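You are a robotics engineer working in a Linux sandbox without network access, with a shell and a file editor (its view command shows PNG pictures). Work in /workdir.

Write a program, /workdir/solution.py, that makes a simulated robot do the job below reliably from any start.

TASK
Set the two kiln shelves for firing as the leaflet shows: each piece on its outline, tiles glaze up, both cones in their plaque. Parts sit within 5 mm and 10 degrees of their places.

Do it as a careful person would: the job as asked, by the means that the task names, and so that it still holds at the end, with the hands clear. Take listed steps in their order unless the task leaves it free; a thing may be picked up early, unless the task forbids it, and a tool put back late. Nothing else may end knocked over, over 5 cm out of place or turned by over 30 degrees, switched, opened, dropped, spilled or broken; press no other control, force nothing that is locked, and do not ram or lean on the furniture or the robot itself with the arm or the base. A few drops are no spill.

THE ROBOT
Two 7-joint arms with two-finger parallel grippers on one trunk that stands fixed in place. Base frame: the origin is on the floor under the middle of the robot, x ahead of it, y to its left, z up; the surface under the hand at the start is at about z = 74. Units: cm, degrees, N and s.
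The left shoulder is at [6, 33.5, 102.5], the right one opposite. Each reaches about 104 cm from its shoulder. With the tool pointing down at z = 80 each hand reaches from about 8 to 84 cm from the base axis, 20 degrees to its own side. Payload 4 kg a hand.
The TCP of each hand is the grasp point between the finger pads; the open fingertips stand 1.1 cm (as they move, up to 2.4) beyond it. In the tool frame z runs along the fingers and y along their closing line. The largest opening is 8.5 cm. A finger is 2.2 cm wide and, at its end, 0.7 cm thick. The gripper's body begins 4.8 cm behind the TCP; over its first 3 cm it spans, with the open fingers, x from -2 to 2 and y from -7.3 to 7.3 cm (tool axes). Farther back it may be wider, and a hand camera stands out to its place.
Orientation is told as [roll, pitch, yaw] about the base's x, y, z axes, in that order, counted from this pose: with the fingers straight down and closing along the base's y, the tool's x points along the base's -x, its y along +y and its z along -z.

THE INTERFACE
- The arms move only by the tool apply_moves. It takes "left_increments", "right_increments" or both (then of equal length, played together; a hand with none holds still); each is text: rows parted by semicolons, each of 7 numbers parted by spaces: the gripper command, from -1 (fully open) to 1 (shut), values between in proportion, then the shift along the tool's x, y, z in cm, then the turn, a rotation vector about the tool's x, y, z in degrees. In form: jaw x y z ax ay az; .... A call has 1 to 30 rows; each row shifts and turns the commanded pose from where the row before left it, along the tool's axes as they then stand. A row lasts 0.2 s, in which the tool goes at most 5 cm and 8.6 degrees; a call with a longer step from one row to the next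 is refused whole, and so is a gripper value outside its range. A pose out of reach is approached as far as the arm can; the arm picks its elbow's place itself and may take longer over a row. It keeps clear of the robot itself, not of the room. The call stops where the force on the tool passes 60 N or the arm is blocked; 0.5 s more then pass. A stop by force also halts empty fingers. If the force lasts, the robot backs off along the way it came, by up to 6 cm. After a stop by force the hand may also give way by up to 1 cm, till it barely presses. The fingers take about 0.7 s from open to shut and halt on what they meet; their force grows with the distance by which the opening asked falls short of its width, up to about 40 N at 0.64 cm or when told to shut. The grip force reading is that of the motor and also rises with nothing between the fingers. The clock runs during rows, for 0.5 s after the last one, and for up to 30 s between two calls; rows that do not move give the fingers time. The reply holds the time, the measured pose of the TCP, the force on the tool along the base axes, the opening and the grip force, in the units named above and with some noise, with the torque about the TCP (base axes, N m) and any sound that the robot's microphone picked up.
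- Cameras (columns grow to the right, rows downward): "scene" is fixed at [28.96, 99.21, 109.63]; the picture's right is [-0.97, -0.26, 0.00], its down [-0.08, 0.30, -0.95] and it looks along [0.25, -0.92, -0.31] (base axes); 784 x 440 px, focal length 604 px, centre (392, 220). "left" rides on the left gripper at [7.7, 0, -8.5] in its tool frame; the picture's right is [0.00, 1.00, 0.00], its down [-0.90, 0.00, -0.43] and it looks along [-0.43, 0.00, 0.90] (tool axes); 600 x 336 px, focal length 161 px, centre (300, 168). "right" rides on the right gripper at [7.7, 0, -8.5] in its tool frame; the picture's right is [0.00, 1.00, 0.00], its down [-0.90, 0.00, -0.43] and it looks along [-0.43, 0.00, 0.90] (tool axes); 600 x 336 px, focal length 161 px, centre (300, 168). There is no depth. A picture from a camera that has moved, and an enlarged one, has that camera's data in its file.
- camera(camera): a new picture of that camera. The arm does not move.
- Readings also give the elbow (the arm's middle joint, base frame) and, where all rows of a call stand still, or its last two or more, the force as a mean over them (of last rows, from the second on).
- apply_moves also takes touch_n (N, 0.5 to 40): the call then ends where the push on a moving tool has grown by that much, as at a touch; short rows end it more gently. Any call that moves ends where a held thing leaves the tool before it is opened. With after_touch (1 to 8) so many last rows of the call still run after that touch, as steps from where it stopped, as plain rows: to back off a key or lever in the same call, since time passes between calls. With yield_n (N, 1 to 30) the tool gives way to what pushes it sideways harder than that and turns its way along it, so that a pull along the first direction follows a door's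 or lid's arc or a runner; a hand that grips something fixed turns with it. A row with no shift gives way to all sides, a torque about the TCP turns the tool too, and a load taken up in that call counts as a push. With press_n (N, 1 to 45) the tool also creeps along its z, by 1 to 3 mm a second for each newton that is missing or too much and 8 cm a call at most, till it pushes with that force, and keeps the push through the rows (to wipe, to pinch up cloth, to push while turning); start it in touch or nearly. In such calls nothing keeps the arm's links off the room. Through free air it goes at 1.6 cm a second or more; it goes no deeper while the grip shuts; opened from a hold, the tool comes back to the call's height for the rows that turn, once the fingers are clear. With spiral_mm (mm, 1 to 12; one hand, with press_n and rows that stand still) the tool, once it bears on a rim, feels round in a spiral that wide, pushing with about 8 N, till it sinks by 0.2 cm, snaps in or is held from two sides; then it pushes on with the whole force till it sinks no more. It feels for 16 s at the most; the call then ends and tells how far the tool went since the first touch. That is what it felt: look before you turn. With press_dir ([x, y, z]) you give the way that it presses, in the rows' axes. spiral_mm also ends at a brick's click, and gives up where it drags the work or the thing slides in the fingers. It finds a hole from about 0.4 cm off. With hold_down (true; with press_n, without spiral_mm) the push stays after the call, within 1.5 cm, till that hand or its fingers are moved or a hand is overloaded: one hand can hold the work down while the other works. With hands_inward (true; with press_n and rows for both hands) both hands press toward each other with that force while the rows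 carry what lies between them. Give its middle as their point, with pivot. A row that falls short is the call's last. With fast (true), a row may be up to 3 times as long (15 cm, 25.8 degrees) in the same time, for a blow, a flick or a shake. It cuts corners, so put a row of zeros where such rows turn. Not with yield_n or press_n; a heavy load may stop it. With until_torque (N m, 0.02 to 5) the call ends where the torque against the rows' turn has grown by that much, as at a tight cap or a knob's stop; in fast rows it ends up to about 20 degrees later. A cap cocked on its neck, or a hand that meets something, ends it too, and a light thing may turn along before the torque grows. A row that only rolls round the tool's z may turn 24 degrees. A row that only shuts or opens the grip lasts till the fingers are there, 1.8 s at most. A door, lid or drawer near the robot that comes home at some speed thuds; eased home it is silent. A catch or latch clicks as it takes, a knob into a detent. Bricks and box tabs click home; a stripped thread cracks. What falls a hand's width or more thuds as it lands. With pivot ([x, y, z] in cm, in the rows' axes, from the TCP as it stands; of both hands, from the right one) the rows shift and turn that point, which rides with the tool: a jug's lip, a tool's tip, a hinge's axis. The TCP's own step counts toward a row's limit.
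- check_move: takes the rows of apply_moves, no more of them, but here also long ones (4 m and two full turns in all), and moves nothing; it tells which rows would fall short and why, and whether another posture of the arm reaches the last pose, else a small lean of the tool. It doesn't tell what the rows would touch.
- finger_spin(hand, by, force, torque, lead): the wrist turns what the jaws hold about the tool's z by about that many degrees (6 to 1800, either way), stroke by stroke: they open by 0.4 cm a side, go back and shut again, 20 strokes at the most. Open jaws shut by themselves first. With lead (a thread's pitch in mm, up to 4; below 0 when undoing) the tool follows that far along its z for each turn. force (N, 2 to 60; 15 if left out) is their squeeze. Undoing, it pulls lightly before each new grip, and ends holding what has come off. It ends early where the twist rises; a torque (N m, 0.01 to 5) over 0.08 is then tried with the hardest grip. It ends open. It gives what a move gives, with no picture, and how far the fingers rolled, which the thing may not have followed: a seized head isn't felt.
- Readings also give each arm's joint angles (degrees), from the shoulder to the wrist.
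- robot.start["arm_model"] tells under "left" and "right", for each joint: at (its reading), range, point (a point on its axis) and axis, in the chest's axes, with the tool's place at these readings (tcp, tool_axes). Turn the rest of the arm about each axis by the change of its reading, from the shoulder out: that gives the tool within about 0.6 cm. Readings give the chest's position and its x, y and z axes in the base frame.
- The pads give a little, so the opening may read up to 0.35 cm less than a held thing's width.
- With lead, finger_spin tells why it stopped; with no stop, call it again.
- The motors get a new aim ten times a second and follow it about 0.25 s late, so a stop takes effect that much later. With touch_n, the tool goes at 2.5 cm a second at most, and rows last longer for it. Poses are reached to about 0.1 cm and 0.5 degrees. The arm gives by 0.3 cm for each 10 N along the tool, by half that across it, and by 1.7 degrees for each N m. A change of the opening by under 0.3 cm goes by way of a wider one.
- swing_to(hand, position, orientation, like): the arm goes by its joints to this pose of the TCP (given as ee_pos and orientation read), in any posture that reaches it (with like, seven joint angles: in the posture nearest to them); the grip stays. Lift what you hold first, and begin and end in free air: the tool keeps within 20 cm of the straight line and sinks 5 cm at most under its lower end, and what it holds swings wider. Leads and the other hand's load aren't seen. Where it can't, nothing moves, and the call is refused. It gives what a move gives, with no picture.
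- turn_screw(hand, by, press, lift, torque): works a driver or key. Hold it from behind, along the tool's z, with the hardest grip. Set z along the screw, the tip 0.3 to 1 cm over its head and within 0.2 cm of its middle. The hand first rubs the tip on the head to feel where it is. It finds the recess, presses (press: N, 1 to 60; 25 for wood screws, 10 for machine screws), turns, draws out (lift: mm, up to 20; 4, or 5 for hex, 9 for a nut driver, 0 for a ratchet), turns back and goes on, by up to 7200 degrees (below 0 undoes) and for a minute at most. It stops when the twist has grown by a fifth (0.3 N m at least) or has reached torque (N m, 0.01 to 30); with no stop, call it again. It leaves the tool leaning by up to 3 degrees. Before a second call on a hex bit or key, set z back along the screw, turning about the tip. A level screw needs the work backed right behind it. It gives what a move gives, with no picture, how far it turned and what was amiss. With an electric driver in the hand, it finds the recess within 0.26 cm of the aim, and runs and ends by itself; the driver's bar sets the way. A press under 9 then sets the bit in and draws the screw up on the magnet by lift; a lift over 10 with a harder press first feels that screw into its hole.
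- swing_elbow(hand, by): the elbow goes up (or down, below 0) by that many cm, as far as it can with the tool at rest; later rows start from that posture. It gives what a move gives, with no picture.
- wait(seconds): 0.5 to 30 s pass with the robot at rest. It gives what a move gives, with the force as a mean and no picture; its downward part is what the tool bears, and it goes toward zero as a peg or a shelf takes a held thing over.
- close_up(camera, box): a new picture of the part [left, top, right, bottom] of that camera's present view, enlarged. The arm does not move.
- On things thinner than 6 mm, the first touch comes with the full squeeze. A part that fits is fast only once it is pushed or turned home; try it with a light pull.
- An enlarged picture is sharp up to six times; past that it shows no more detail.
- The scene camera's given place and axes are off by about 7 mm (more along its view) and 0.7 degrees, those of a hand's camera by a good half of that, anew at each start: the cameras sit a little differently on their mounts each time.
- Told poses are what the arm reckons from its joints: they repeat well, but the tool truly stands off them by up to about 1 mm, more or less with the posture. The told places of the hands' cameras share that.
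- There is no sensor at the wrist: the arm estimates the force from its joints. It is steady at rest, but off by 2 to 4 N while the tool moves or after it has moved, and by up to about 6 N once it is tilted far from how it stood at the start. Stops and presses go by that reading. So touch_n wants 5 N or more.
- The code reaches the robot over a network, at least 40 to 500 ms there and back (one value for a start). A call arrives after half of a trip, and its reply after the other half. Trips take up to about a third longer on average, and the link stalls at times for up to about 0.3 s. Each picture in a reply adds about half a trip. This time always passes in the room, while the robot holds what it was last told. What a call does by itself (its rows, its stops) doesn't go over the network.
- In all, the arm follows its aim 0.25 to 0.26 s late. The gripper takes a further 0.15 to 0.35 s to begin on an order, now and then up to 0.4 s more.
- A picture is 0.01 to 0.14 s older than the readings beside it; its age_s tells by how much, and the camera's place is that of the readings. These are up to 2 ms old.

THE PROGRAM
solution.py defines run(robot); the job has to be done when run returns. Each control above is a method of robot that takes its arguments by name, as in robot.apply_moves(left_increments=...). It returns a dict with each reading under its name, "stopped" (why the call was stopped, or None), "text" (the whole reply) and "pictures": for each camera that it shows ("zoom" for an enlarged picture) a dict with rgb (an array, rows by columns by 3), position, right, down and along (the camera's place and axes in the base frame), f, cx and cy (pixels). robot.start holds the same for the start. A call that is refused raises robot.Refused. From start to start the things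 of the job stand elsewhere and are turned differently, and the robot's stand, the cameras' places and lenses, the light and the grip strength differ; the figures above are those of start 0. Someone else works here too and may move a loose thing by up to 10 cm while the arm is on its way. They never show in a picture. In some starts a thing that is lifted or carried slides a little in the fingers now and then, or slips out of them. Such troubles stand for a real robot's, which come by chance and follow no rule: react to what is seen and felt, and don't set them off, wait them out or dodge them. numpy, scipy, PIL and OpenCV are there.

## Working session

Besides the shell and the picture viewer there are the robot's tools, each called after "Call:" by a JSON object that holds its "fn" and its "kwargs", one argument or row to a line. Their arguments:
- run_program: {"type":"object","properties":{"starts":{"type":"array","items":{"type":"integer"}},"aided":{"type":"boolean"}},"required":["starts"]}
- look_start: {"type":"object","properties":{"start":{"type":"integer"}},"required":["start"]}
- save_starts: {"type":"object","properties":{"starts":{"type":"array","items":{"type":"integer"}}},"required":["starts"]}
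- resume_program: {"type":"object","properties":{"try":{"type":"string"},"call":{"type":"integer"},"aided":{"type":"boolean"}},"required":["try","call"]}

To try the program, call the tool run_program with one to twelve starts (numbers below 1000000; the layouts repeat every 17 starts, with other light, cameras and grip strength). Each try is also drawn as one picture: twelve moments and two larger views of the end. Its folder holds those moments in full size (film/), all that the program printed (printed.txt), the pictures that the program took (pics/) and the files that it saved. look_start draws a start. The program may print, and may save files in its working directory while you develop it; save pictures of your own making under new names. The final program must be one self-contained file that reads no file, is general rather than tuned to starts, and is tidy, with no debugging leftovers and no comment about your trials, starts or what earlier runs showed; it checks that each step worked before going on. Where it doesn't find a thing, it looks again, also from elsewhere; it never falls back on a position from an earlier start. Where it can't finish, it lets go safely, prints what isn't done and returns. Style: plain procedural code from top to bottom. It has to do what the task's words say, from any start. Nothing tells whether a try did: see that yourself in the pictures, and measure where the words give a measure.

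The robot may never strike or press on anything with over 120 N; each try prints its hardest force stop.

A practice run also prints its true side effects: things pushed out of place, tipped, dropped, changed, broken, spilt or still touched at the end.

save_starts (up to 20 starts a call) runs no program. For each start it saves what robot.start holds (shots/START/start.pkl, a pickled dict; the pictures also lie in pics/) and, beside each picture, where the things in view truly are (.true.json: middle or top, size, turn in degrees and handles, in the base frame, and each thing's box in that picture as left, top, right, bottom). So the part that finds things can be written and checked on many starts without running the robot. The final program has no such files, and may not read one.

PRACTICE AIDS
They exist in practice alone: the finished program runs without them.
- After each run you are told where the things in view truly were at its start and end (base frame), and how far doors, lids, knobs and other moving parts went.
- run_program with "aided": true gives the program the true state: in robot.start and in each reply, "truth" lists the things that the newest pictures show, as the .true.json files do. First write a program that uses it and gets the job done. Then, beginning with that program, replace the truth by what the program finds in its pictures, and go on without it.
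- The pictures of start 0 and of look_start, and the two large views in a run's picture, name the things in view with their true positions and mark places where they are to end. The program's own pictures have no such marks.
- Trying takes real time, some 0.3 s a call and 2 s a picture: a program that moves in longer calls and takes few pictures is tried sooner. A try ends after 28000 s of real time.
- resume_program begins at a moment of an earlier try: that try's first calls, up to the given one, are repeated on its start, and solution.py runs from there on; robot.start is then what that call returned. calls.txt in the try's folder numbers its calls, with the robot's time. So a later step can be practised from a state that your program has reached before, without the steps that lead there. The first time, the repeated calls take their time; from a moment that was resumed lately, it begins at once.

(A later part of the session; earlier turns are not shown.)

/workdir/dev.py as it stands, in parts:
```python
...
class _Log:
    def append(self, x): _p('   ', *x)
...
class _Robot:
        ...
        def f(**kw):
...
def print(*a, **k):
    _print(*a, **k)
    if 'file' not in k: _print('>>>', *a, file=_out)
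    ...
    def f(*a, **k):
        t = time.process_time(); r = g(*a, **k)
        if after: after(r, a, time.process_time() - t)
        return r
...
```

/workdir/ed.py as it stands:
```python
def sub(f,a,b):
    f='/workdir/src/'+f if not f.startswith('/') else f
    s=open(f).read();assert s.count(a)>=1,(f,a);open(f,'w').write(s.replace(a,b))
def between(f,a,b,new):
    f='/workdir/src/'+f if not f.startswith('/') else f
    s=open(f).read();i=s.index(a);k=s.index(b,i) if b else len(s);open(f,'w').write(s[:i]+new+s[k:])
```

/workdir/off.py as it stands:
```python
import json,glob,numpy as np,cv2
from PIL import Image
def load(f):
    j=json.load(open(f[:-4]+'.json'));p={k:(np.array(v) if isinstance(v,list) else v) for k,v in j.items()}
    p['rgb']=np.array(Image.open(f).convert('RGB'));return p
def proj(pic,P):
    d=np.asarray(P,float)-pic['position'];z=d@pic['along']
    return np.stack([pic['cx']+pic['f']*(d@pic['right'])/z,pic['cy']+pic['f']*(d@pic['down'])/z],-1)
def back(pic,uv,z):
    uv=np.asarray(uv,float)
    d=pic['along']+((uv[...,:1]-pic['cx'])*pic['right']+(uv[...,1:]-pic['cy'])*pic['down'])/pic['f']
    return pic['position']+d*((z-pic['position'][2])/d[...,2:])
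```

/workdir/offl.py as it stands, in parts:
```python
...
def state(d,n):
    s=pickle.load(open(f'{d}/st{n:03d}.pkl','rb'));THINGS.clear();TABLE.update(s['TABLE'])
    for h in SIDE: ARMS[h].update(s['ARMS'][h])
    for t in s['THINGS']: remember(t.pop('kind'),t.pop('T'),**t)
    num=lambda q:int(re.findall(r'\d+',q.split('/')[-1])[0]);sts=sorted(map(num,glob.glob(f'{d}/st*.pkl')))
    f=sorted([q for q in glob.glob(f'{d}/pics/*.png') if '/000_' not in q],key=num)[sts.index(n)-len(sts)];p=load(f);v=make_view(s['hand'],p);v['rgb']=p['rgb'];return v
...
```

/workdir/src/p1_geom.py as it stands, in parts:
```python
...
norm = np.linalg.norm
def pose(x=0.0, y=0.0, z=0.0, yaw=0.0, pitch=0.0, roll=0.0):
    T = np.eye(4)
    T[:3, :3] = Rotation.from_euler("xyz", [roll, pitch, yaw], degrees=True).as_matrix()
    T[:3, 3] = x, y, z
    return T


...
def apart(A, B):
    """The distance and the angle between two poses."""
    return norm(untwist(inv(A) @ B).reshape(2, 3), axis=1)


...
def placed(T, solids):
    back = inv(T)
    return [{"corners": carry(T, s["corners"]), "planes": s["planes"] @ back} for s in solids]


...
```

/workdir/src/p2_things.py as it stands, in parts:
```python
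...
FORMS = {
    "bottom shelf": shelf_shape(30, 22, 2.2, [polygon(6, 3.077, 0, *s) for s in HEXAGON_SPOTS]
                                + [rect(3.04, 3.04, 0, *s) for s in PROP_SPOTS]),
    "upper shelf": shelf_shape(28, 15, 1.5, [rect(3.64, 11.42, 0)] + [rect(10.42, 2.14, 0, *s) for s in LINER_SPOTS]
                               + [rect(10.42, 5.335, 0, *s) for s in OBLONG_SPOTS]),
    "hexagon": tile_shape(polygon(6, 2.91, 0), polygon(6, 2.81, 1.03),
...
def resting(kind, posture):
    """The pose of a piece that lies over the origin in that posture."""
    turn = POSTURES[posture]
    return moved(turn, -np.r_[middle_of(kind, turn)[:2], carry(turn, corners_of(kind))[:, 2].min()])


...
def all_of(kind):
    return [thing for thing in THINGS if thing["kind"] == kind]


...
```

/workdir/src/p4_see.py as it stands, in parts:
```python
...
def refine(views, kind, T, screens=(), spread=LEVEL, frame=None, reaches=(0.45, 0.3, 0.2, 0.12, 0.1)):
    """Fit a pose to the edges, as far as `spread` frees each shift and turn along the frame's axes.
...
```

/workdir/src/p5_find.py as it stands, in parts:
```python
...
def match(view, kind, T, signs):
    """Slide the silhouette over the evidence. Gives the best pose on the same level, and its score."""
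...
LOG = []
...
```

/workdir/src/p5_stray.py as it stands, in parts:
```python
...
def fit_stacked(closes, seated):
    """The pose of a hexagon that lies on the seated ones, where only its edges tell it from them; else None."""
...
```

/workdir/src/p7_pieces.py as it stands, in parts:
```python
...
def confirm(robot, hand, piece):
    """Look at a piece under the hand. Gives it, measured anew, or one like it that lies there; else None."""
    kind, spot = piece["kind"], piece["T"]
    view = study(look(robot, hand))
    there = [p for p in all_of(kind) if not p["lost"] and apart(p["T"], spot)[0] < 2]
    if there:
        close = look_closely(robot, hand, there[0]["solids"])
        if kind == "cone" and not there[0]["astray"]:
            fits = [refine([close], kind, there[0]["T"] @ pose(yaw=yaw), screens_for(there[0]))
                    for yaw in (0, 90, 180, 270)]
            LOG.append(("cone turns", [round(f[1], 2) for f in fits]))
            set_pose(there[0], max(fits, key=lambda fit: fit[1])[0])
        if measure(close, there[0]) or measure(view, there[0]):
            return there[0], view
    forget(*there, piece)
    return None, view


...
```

```bash
cd /workdir; n=$(grep -n "RESULT" runs/040_start4/log.txt | tail -1 | cut -d: -f1); tail -n +$n runs/040_start4/log.txt | cut -c1-200 | head -40; echo ....;  n=$(grep -n "RESULT" runs/040_start3/log.txt | tail -1 | cut -d: -f1); tail -n +$n runs/040_start3/log.txt | cut -c1-200 | head -30; echo ....;  n=$(grep -n "RESULT" runs/040_start3/log.txt | head -1 | cut -d: -f1); tail -n +$n runs/040_start3/log.txt | cut -c1-200 | head -30
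```

```text
RESULT astray [[43.07, -15.52, 77.65]] missing False
   TRUE [43.2, -15.5, 77.8] 0
  plan 0.34s hexagon 1 ('right', [43.1, -15.5, 77.1], [0.0, 0.0, 2.2, -60.0, -0.0, 0.0], 1.4, [34.0, 6.0, 73.9], np.float64(5.7), [])
  plan 0.34s hexagon 1 ('right', [43.1, -15.5, 77.1], [0.0, 0.0, 2.2, -60.0, -0.0, 0.0], 1.4, [34.0, 6.0, 73.9], np.float64(5.7), [])
74 apply_moves  150.1 right n9 [43.09, -15.54, 85.87] [0.3, -0.9, -135.0] gap 6.53 F[-2.6, -0.4, -0.8] j[39, 29, 19, 109, -12, 45, 31]  
75 camera right   
76 close_up right   
    measure hexagon [ 43.26 -17.09  76.14] [0.07 2.25 0.96]
  plan 0.98s hexagon 1 ('right', [43.3, -17.1, 76.1], [0.0, 0.0, 2.2, -60.0, -0.0, 0.0], 1.4, [34.0, 6.0, 73.9], np.float64(35.6), ['hexagon'])
  plan 0.29s hexagon 1 ('right', [43.1, -15.5, 77.1], [0.0, 0.0, 2.2, -60.0, -0.0, 0.0], 1.4, [34.0, 6.0, 73.9], np.float64(2.5), [])
  plan 0.28s hexagon 1 ('right', [43.1, -15.5, 77.1], [0.0, 0.0, 2.2, -60.0, -0.0, 0.0], 1.4, [34.0, 6.0, 73.9], np.float64(2.5), [])
77 apply_moves  154.6 right n5 [43.09, -15.54, 85.89] [-0.2, -0.9, -135.0] gap 6.53 F[-1.9, -1.6, -0.7] j[39, 29, 19, 109, -12, 45, 32]  
78 camera right   
    hexagon [ 23.3 -32.6  73.9] [0.26 0.69 0.2  0.68]
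79 close_up right   
    measure hexagon [ 43.24 -17.11  76.14] [0.03 0.23 0.96]
  plan 0.96s hexagon 1 ('right', [43.2, -17.1, 76.1], [0.0, 0.0, 2.2, -60.0, -0.0, 0.0], 1.4, [34.0, 6.0, 73.9], np.float64(35.6), ['hexagon'])
  plan 0.28s hexagon 1 ('right', [43.1, -15.5, 77.1], [0.0, 0.0, 2.2, -60.0, -0.0, 0.0], 1.4, [34.0, 6.0, 73.9], np.float64(2.5), [])
  plan 0.27s hexagon 1 ('right', [43.1, -15.5, 77.1], [0.0, 0.0, 2.2, -60.0, -0.0, 0.0], 1.4, [34.0, 6.0, 73.9], np.float64(2.5), [])
80 apply_moves  159.0 right n5 [43.09, -15.54, 85.89] [-0.2, -0.9, -135.0] gap 6.53 F[-2.4, -1.9, -1.2] j[39, 29, 19, 109, -12, 45, 32]  
81 camera right   
    hexagon [ 23.3 -34.2  73.9] [0.25 0.67 0.2  0.76]
82 close_up right   
    measure hexagon [ 43.24 -17.11  76.14] [0.01 0.04 0.95]
  plan 1.01s hexagon 1 ('right', [43.2, -17.1, 76.1], [0.0, 0.0, 2.2, -60.0, -0.0, 0.0], 1.4, [34.0, 6.0, 73.9], np.float64(35.6), ['hexagon'])
  plan 0.33s hexagon 1 ('right', [43.1, -15.5, 77.1], [0.0, 0.0, 2.2, -60.0, -0.0, 0.0], 1.4, [34.0, 6.0, 73.9], np.float64(2.5), [])
  plan 0.33s hexagon 1 ('right', [43.1, -15.5, 77.1], [0.0, 0.0, 2.2, -60.0, -0.0, 0.0], 1.4, [34.0, 6.0, 73.9], np.float64(2.5), [])
83 apply_moves  163.6 right n5 [42.99, -15.47, 85.77] [-0.2, -0.9, -135.0] gap 6.53 F[-2.0, -1.3, -0.5] j[39, 29, 19, 109, -12, 45, 32]  
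84 camera right   
85 close_up right   
    measure hexagon [ 43.24 -17.09  76.14] [0.02 0.19 0.96]
  plan 1.02s hexagon 1 ('right', [43.2, -17.1, 76.1], [0.0, 0.0, 2.2, -60.0, -0.0, 0.0], 1.4, [34.0, 6.0, 73.9], np.float64(35.6), ['hexagon'])
  plan 0.29s hexagon 1 ('right', [43.1, -15.5, 77.1], [0.0, 0.0, 2.2, -60.0, -0.0, 0.0], 1.4, [34.0, 6.0, 73.9], np.float64(2.5), [])
  plan 0.32s hexagon 1 ('right', [43.1, -15.5, 77.1], [0.0, 0.0, 2.2, -60.0, -0.0, 0.0], 1.4, [34.0, 6.0, 73.9], np.float64(2.5), [])
86 apply_moves  168.2 right n5 [43.14, -15.45, 85.92] [0.3, -0.9, -135.0] gap 6.53 F[-2.6, 0.2, -0.5] j[39, 29, 19, 109, -12, 45, 31]  
87 camera right   
    hexagon [ 23.3 -34.8  73.9] [0.25 0.68 0.22 0.8 ]
88 close_up right   
    measure hexagon [ 43.08 -17.04  76.14] [0.17 0.02 0.98]
  plan 1.06s hexagon 1 ('right', [43.1, -17.0, 76.1], [0.0, 0.0, 2.2, -60.0, -0.0, 0.0], 1.4, [34.0, 6.0, 73.9], np.float64(35.6), ['hexagon'])
....
RESULT astray [[40.48, -7.18, 77.76]] missing False
   TRUE [40.6, -7.2, 77.8] 0
  plan 0.32s hexagon 1 ('right', [40.5, -7.2, 77.2], [0.0, 0.0, 2.2, 0.0, -0.0, 0.0], 1.4, [58.0, -24.0, 74.0], np.float64(9.3), [])
  plan 0.31s hexagon 1 ('right', [40.5, -7.2, 77.2], [0.0, 0.0, 2.2, 0.0, -0.0, 0.0], 1.4, [58.0, -24.0, 74.0], np.float64(9.3), [])
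480 apply_moves  1008.0 right n9 [40.5, -7.12, 85.92] [0.2, 0.2, -122.9] gap 6.49 F[-0.2, -1.2, 0.8] j[14, 34, -33, 105, 24, 48, -2]  
481 camera right   
    prop [46.3  2.2 76.2] [0.   0.   0.16 0.98]
482 close_up right   
    measure hexagon [40.55 -6.96 76.21] [0.29 0.6  1.  ]
  plan 1.10s hexagon 1 ('right', [40.5, -7.0, 76.2], [0.0, 0.0, 2.2, 0.0, -0.0, 0.0], 0.6, [58.0, -24.0, 74.0], np.float64(40.5), ['hexagon'])
  plan 0.35s hexagon 1 ('right', [40.5, -7.2, 77.2], [0.0, 0.0, 2.2, 0.0, -0.0, 0.0], 1.4, [58.0, -24.0, 74.0], np.float64(6.1), [])
  plan 0.35s hexagon 1 ('right', [40.5, -7.2, 77.2], [0.0, 0.0, 2.2, 0.0, -0.0, 0.0], 1.4, [58.0, -24.0, 74.0], np.float64(6.1), [])
483 swing_elbow  1013.5  
484 apply_moves  1015.5 right n5 [40.51, -7.22, 85.96] [-0.3, 0.0, -122.9] gap 6.49 F[0.1, -1.3, 0.9] j[24, 31, -18, 105, 12, 46, 9]  
485 camera right   
    prop [46.7  2.  76.2] [0.   0.   0.1  0.99]
486 close_up right   
    measure hexagon [40.56 -6.97 76.21] [0.01 0.04 1.  ]
  plan 1.16s hexagon 1 ('right', [40.6, -7.0, 76.2], [0.0, 0.0, 2.2, 0.0, -0.0, 0.0], 0.6, [58.0, -24.0, 74.0], np.float64(40.6), ['hexagon'])
  plan 0.35s hexagon 1 ('right', [40.5, -7.2, 77.2], [0.0, 0.0, 2.2, 0.0, -0.0, 0.0], 1.4, [58.0, -24.0, 74.0], np.float64(6.1), [])
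  plan 0.36s hexagon 1 ('right', [40.5, -7.2, 77.2], [0.0, 0.0, 2.2, 0.0, -0.0, 0.0], 1.4, [58.0, -24.0, 74.0], np.float64(6.1), [])
487 apply_moves  1021.0 right n5 [40.51, -7.22, 85.96] [-0.3, 0.0, -123.0] gap 6.49 F[0.1, -1.2, 1.6] j[24, 31, -18, 105, 12, 46, 9]  
488 camera right   
    prop [47.2  1.9 76.2] [0.   0.   0.1  0.97]
489 close_up right   
    measure hexagon [40.55 -6.97 76.21] [0.   0.01 1.  ]
  plan 0.97s hexagon 1 ('right', [40.6, -7.0, 76.2], [0.0, 0.0, 2.2, 0.0, -0.0, 0.0], 0.6, [58.0, -24.0, 74.0], np.float64(40.6), ['hexagon'])
  plan 0.31s hexagon 1 ('right', [40.5, -7.2, 77.2], [0.0, 0.0, 2.2, 0.0, -0.0, 0.0], 1.4, [58.0, -24.0, 74.0], np.float64(6.1), [])
  plan 0.32s hexagon 1 ('right', [40.5, -7.2, 77.2], [0.0, 0.0, 2.2, 0.0, -0.0, 0.0], 1.4, [58.0, -24.0, 74.0], np.float64(6.1), [])
490 apply_moves  1026.3 right n5 [40.5, -7.22, 85.97] [0.2, 0.3, -123.0] gap 6.49 F[-1.1, -0.2, 0.7] j[24, 31, -18, 105, 13, 46, 9]  
....
RESULT astray [[41.55, -8.3, 77.76]] missing False
   TRUE [41.7, -8.3, 77.8] 0
  plan 0.30s hexagon 1 ('right', [41.6, -8.3, 77.2], [0.0, 0.0, 2.2, -60.0, -0.0, 0.0], 1.4, [58.0, -24.0, 74.0], np.float64(9.3), [])
  plan 0.30s hexagon 1 ('right', [41.6, -8.3, 77.2], [0.0, 0.0, 2.2, -60.0, -0.0, 0.0], 1.4, [58.0, -24.0, 74.0], np.float64(9.3), [])
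125 apply_moves  278.2 right n8 [41.57, -8.36, 86.02] [0.2, 0.2, -132.2] gap 6.49 F[-0.4, -0.4, 0.0] j[11, 35, -35, 104, 26, 49, -11]  
126 camera right   
127 close_up right   
    measure hexagon [40.34 -7.12 76.21] [0.13 0.52 0.96]
  plan 0.82s hexagon 1 ('right', [40.3, -7.1, 76.2], [0.0, 0.0, 2.2, -60.0, -0.0, 0.0], 1.4, [58.0, -24.0, 74.0], np.float64(39.3), ['hexagon'])
  plan 0.27s hexagon 1 ('right', [41.6, -8.3, 77.2], [0.0, 0.0, 2.2, -60.0, -0.0, 0.0], 1.4, [58.0, -24.0, 74.0], np.float64(6.1), [])
  plan 0.27s hexagon 1 ('right', [41.6, -8.3, 77.2], [0.0, 0.0, 2.2, -60.0, -0.0, 0.0], 1.4, [58.0, -24.0, 74.0], np.float64(6.1), [])
128 swing_elbow  283.1  
129 apply_moves  285.3 right n5 [41.58, -8.36, 85.98] [0.1, 0.1, -132.2] gap 6.49 F[0.1, -0.6, 0.7] j[23, 31, -16, 104, 12, 46, 2]  
130 camera right   
131 close_up right   
    measure hexagon [40.34 -7.12 76.21] [0.01 0.01 0.98]
  plan 0.85s hexagon 1 ('right', [40.3, -7.1, 76.2], [0.0, 0.0, 2.2, -60.0, -0.0, 0.0], 1.4, [58.0, -24.0, 74.0], np.float64(39.3), ['hexagon'])
  plan 0.26s hexagon 1 ('right', [41.6, -8.3, 77.2], [0.0, 0.0, 2.2, -60.0, -0.0, 0.0], 1.4, [58.0, -24.0, 74.0], np.float64(6.1), [])
  plan 0.27s hexagon 1 ('right', [41.6, -8.3, 77.2], [0.0, 0.0, 2.2, -60.0, -0.0, 0.0], 1.4, [58.0, -24.0, 74.0], np.float64(6.1), [])
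132 apply_moves  290.4 right n5 [41.58, -8.36, 85.98] [0.1, 0.1, -132.2] gap 6.49 F[-0.3, -0.6, 0.1] j[23, 31, -16, 104, 12, 46, 2]  
133 camera right   
134 close_up right   
    measure hexagon [40.34 -7.12 76.21] [0.01 0.01 0.96]
  plan 0.88s hexagon 1 ('right', [40.3, -7.1, 76.2], [0.0, 0.0, 2.2, -60.0, -0.0, 0.0], 1.4, [58.0, -24.0, 74.0], np.float64(39.3), ['hexagon'])
  plan 0.30s hexagon 1 ('right', [41.6, -8.3, 77.2], [0.0, 0.0, 2.2, -60.0, -0.0, 0.0], 1.4, [58.0, -24.0, 74.0], np.float64(6.1), [])
  plan 0.29s hexagon 1 ('right', [41.6, -8.3, 77.2], [0.0, 0.0, 2.2, -60.0, -0.0, 0.0], 1.4, [58.0, -24.0, 74.0], np.float64(6.1), [])
135 apply_moves  295.6 right n5 [41.58, -8.36, 85.98] [0.1, 0.1, -132.2] gap 6.49 F[-0.3, -0.2, 0.2] j[23, 31, -16, 104, 12, 46, 2]  
136 camera right   
137 close_up right   
    measure hexagon [40.33 -7.12 76.21] [0.   0.04 0.98]
```

```bash
cd /workdir; python3 - <<'E'
from ed import *
sub('p7_pieces.py','''    there = [p for p in all_of(kind) if not p["lost"] and apart(p["T"], spot)[0] < 2]
''','''    there = [p for p in all_of(kind) if not p["lost"] and np.all(np.abs(p["T"] - spot)[:3, 3] < (1.7, 1.7, 0.5))]
''')
E
cat > t21.py <<'E'
from offl import *
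import sys
d=sys.argv[1]
L=open(d+'/log.txt').read().split('\n');cl=[]
for i,l in enumerate(L):
    m=re.match(r'(\d+) close_up',l)
    if m: cl.append(int(m.group(1)))
    if 'inspect hexagon' in l: break
closes=[state(d,n) for n in cl[-2:]]
t=time.time();fit_stacked(closes,all_of('hexagon'));print(d,LOG[-1],round(time.time()-t))
E
nproc; for s in 63 64 65 66 67 68; do OMP_NUM_THREADS=1 python3 t21.py runs/039_start$s & done; wait
```

```text
2
runs/039_start68 ('stacked', array([ 64.61, -20.24,  78.16]), 180, np.float64(0.71)) 71
runs/039_start64 ('stacked', array([61.57, -4.87, 77.17]), 0, np.float64(0.8)) 71
runs/039_start65 ('stacked', array([ 53.99, -16.51,  78.22]), 180, np.float64(0.68)) 72
runs/039_start67 ('stacked', array([ 44.16, -23.03,  77.16]), 0, np.float64(0.82)) 72
runs/039_start66 ('stacked', array([ 61.59, -24.84,  77.18]), 0, np.float64(0.84)) 72
runs/039_start63 ('stacked', array([ 55.16, -22.75,  77.19]), 0, np.float64(0.74)) 72
```

```bash
cd /workdir; cat > t21.py <<'E'
from offl import *
import sys
def gain(closes,T,seated):
    below=min(seated,key=lambda p:norm((p['T']-T)[:2,3]))
    a=refine(closes,'hexagon',below['T'],reaches=(.12,.1))[1];b=refine(closes,'hexagon',below['T'],placed(T,FORMS['hexagon']['solids']),reaches=(.12,.1))[1]
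    return round(float(a),2),round(float(b),2)
for d in sys.argv[1:]:
    L=open(d+'/log.txt').read().split('\n');cl=[]
    for i,l in enumerate(L):
        m=re.match(r'(\d+) close_up',l)
        if m: cl.append(int(m.group(1)))
        if 'stacked' in l:
            closes=[state(d,n) for n in cl[-3:]];seated=[p for p in all_of('hexagon') if p['seat'] is not None]
            p=np.array(re.findall(r'-?\d+\.\d*',l)[:3],float)
            T,sh=max((refine(closes,'hexagon',pose(*p,y)) for y in range(0,60,10)),key=lambda f:f[1])
            out=[]
            for s in seated:
                if norm(s['T'][:2,3]-p[:2])>6:
                    P,q=max((refine(closes,'hexagon',s['T']@pose(x,y,1.03)@resting('hexagon',po)) for x,y in ((0,0),(.5,0),(-.5,0),(0,.5),(0,-.5)) for po in ('upright','upside down')),key=lambda f:f[1])
                    out.append((round(float(q),2),gain(closes,P,seated)))
            print(d[5:],cl[-1],'true',round(sh,2),gain(closes,T,seated),'phantoms',out)
E
python3 t21.py runs/040_start[0-7]
```

```text
040_start0 112 true 0.8 (0.47, 0.81) phantoms []
040_start0 354 true 0.75 (0.45, 0.74) phantoms [(0.49, (0.83, 0.71)), (0.5, (0.79, 0.87))]
040_start1 186 true 0.71 (0.44, 0.8) phantoms [(0.42, (0.48, 0.41)), (0.53, (0.77, 0.79))]
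040_start2 172 true 0.73 (0.5, 0.86) phantoms []
040_start2 330 true 0.77 (0.39, 0.65) phantoms [(0.45, (0.76, 0.6)), (0.57, (0.73, 0.73)), (0.42, (0.61, 0.62)), (0.5, (0.76, 0.75)), (0.39, (0.68, 0.64))]
040_start3 124 true 0.75 (0.41, 0.74) phantoms []
040_start3 285 true 0.75 (0.41, 0.86) phantoms [(0.52, (0.79, 0.76))]
040_start3 479 true 0.79 (0.36, 0.61) phantoms [(0.56, (0.69, 0.72)), (0.55, (0.91, 0.91)), (0.62, (0.47, 0.8)), (0.6, (0.75, 0.75)), (0.47, (0.78, 0.63))]
040_start5 214 true 0.85 (0.53, 0.88) phantoms [(0.61, (0.68, 0.45)), (0.54, (0.7, 0.64)), (0.54, (0.63, 0.68))]
040_start6 330 true 0.9 (0.38, 0.59) phantoms [(0.53, (0.82, 0.84)), (0.52, (0.9, 0.86)), (0.53, (0.67, 0.61)), (0.65, (0.74, 0.79))]
040_start7 152 true 0.86 (0.45, 0.77) phantoms []
040_start7 261 true 0.85 (0.43, 1.0) phantoms [(0.63, (0.79, 0.54)), (0.59, (0.82, 0.69))]
040_start7 405 true 0.89 (0.51, 0.83) phantoms [(0.69, (0.78, 0.51)), (0.61, (0.82, 0.95)), (0.56, (0.7, 0.85))]
```

```bash
cd /workdir && cat build.sh && wc -l src/*.py && cat src/p5_stray.py
```

```text
#!/bin/bash
# ./build.sh [final]
cd /workdir
if [ "$1" = final ]; then cat src/p*.py | grep -v '^ *LOG\.append' | python3 -c "import sys;print(sys.stdin.read().replace('LOG = []\n\n\n','').rstrip())" > solution.py
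else cat src/p*.py dev.py $1 > solution.py; fi
python3 -m py_compile solution.py && wc -l solution.py
  135 src/p1_geom.py
  222 src/p2_things.py
  184 src/p3_move.py
  187 src/p4_see.py
  253 src/p5_find.py
  105 src/p5_stray.py
  260 src/p6_plan.py
  487 src/p7_pieces.py
  180 src/p8_shelf.py
   36 src/p9_run.py
 2049 total
# ---------------------------------------------------------------- finding a fallen piece, any way up

def missing(kind):
    return sum(not piece["lost"] for piece in all_of(kind)) < len(SEATS[kind][1])


def stray_signs(view, kind):
    """The evidence for the colour of a piece's top and for that of the rest. Tiles are of the plaque's clay."""
    known = [t for t in others(*shelves()) if not t["lost"]]
    tiles = cover(view, solids_of(t for t in known if FORMS[t["kind"]]["glazed"]), 2)
    return np.dstack([evidence(view, colour, TABLE["z"], known) * ~(tiles & (colour == "plaque"))
                      for colour in (kind, "plaque" if FORMS[kind]["glazed"] else kind)])


def stray_spots(view, kind):
    """Where the picture has this kind's colours and nothing known accounts for them; the likeliest first."""
    spots = []
    for area, pixel in patches(stray_signs(view, kind).max(axis=2) > 0):
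        hits = [cast(view, pixel, floor + 0.7) for floor in sorted(floors(), reverse=True)]
        spot = next((hit for hit in hits if floor_at(hit) > hit[2] - 1), hits[-1])
        if area > 25 and range_to(view, pose(*spot)) < 55 and 20 < spot[0] < 102 and abs(spot[1]) < 68:
            spots.append((area / max(cover(view, placed(pose(*spot), FORMS[kind]["solids"])).sum(), 1), spot))
    return [spot for size, spot in sorted(spots, key=lambda s: -s[0]) if 0.2 < size < 4]


@lru_cache(None)
def skin(kind):
    """Points spread over a piece, and outward normals as long as the area that each point stands for."""
    points, normals, chance = [], [], np.random.default_rng(0)
    for hull in (ConvexHull(s["corners"]) for s in FORMS[kind]["solids"]):
        for corners, plane in zip(hull.points[hull.simplices], hull.equations):
            area = norm(np.cross(*(corners[1:] - corners[0]))) / 2
            count = int(400 * area / hull.area) + 1
            points.append(chance.dirichlet((1, 1, 1), count) @ corners)
            normals += [plane[:3] * area / count] * count
    return np.vstack(points), np.array(normals)


def likeness(views, kind, poses):
    """For each pose, the share of a piece's area that shows the right colour, less the share that shows a wrong one."""
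    points, normals = skin(kind)
    total = 0
    for view in views:
        P = inv(eye(view)) @ poses
        turn = P[:, :3, :3].transpose(0, 2, 1)
        local = points @ turn + P[:, None, :3, 3]
        area = np.maximum(0, -(normals @ turn * local).sum(axis=2)) / norm(local, axis=2)
        signs = sample(view["signs"], view["centre"] + view["f"] * local[..., :2] / np.maximum(local[..., 2:], 1))
        total += (area * np.where(points[:, 2] > 0.72, signs[..., 0], signs[..., 1])).sum(axis=1)
    return 3 * total / len(views) / norm(normals, axis=1).sum()


def climb(views, kind, spot):
    """Poses near the spot that suit the colours in all the views, the best first; each is improved by random steps."""
    centre, chance = pose(*middle_of(kind, pose())), np.random.default_rng(0)
    poses = np.array([pose(*spot, yaw) @ turn for turn, yaw in product(POSTURES.values(), range(0, 360, 36))])
    for size in np.geomspace(1.5, 0.08, 50):
        steps = np.tile(np.eye(4), (8, len(poses), 1, 1))
        turns = chance.normal(0, 14 * size, (7 * len(poses), 3)) * [1, *[2.5 / radius_of(kind)] * 2]
        steps[1:, :, :3, :3] = Rotation.from_rotvec(turns, degrees=True).as_matrix().reshape(7, -1, 3, 3)
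        steps[1:, :, :3, 3] = chance.normal(0, 0.7 * size, (7, len(poses), 3))
        scores = likeness(views, kind, (poses @ steps).reshape(-1, 4, 4) @ inv(centre)).reshape(8, -1)
        poses = (poses @ steps)[scores.argmax(axis=0), np.arange(len(poses))]
    return poses[np.argsort(-scores.max(axis=0))] @ inv(centre)


def fit_stray(views, closes, kind, spot):
    """The pose of a piece of this kind near the spot, and whether it rests flat; None if there is no such piece."""
    screens = solids_of(t for t in THINGS if not t["lost"] and top_of(t) > spot[2] + 1)
    for view in views:
        signs = stray_signs(view, kind)
        view["signs"] = cv2.GaussianBlur(np.maximum(signs, signs[..., ::-1] - 1), (0, 0), 1)
    poses = climb(views, kind, spot)[:8]
    fits = [(*refine(closes, kind, T, screens, (1, 1, 1, 10, 10, 10), pose(*middle_of(kind, T))), False) for T in poses]
    flats = [laid_flat(kind, fit[0]) for fit in fits]
    ground = flats[0] @ inv(resting(kind, posture_of(kind, flats[0])))
    flats += [ground @ pose(yaw=yaw) @ resting(kind, posture) for posture, yaw in product(POSTURES, (0, 90, 180, 270))]
    fits += [(*refine(closes, kind, T, screens), True) for T in flats if likeness(views, kind, T[None])[0] > 0.2]
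    fits = [fit for fit in fits if levels(placed(fit[0], FORMS[kind]["solids"]))[0] > TABLE["z"] - 0.4]
    if not fits:
        return None
    likes = likeness(views, kind, np.array([fit[0] for fit in fits]))
    # An upright plaque has all the edges of one that lies upside down, and those of its pockets too.
    merits = [share + 0.08 * flat + 0.27 * (kind == "plaque" and T[2, 2] > 0.5) for T, share, flat in fits] + likes
    (T, share, flat), like = fits[merits.argmax()], likes[merits.argmax()]
    LOG.append(("stray", kind, middle_of(kind, T).round(2), posture_of(kind, T), round(tilt_of(T)), flat, round(share, 2), round(like, 2)))
    if share < 0.55 or like < 0.2:
        return None
    if kind == "prop" and T[:3, 2] @ np.r_[T[:2, 3] / norm(T[:2, 3]) / 3, -1] > 0:
        # A prop is alike at both ends; the upper or else the nearer one counts as its head.
        T = T @ pose(z=PROP[1][0, 2], roll=180)
    return (laid_flat(kind, T), True) if flat or np.all(apart(T, laid_flat(kind, T)) < (0.15, 2.5)) else (T, False)


def fit_stacked(closes, seated):
    """The pose of a hexagon that lies on the seated ones, where only its edges tell it from them; else None."""
    offsets = [spot for spot in product(np.arange(-3.2, 3.3, 0.8), repeat=2) if norm(spot) < 3.7]
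    starts = [piece["T"] @ pose(*spot, 1.03, yaw) @ resting("hexagon", posture)
              for piece, spot, yaw, posture in product(seated, offsets, (0, 20, 40), ("upright", "upside down"))]
    rough = sorted((refine(closes, "hexagon", T, reaches=(0.45, 0.2)) for T in starts), key=lambda fit: -fit[1])
    T, share = max((refine(closes, "hexagon", T) for T, _ in rough[:30]), key=lambda fit: fit[1])
    LOG.append(("stacked", T[:3, 3].round(2), round(tilt_of(T)), round(share, 2)))
    return T if share > 0.65 else None
```

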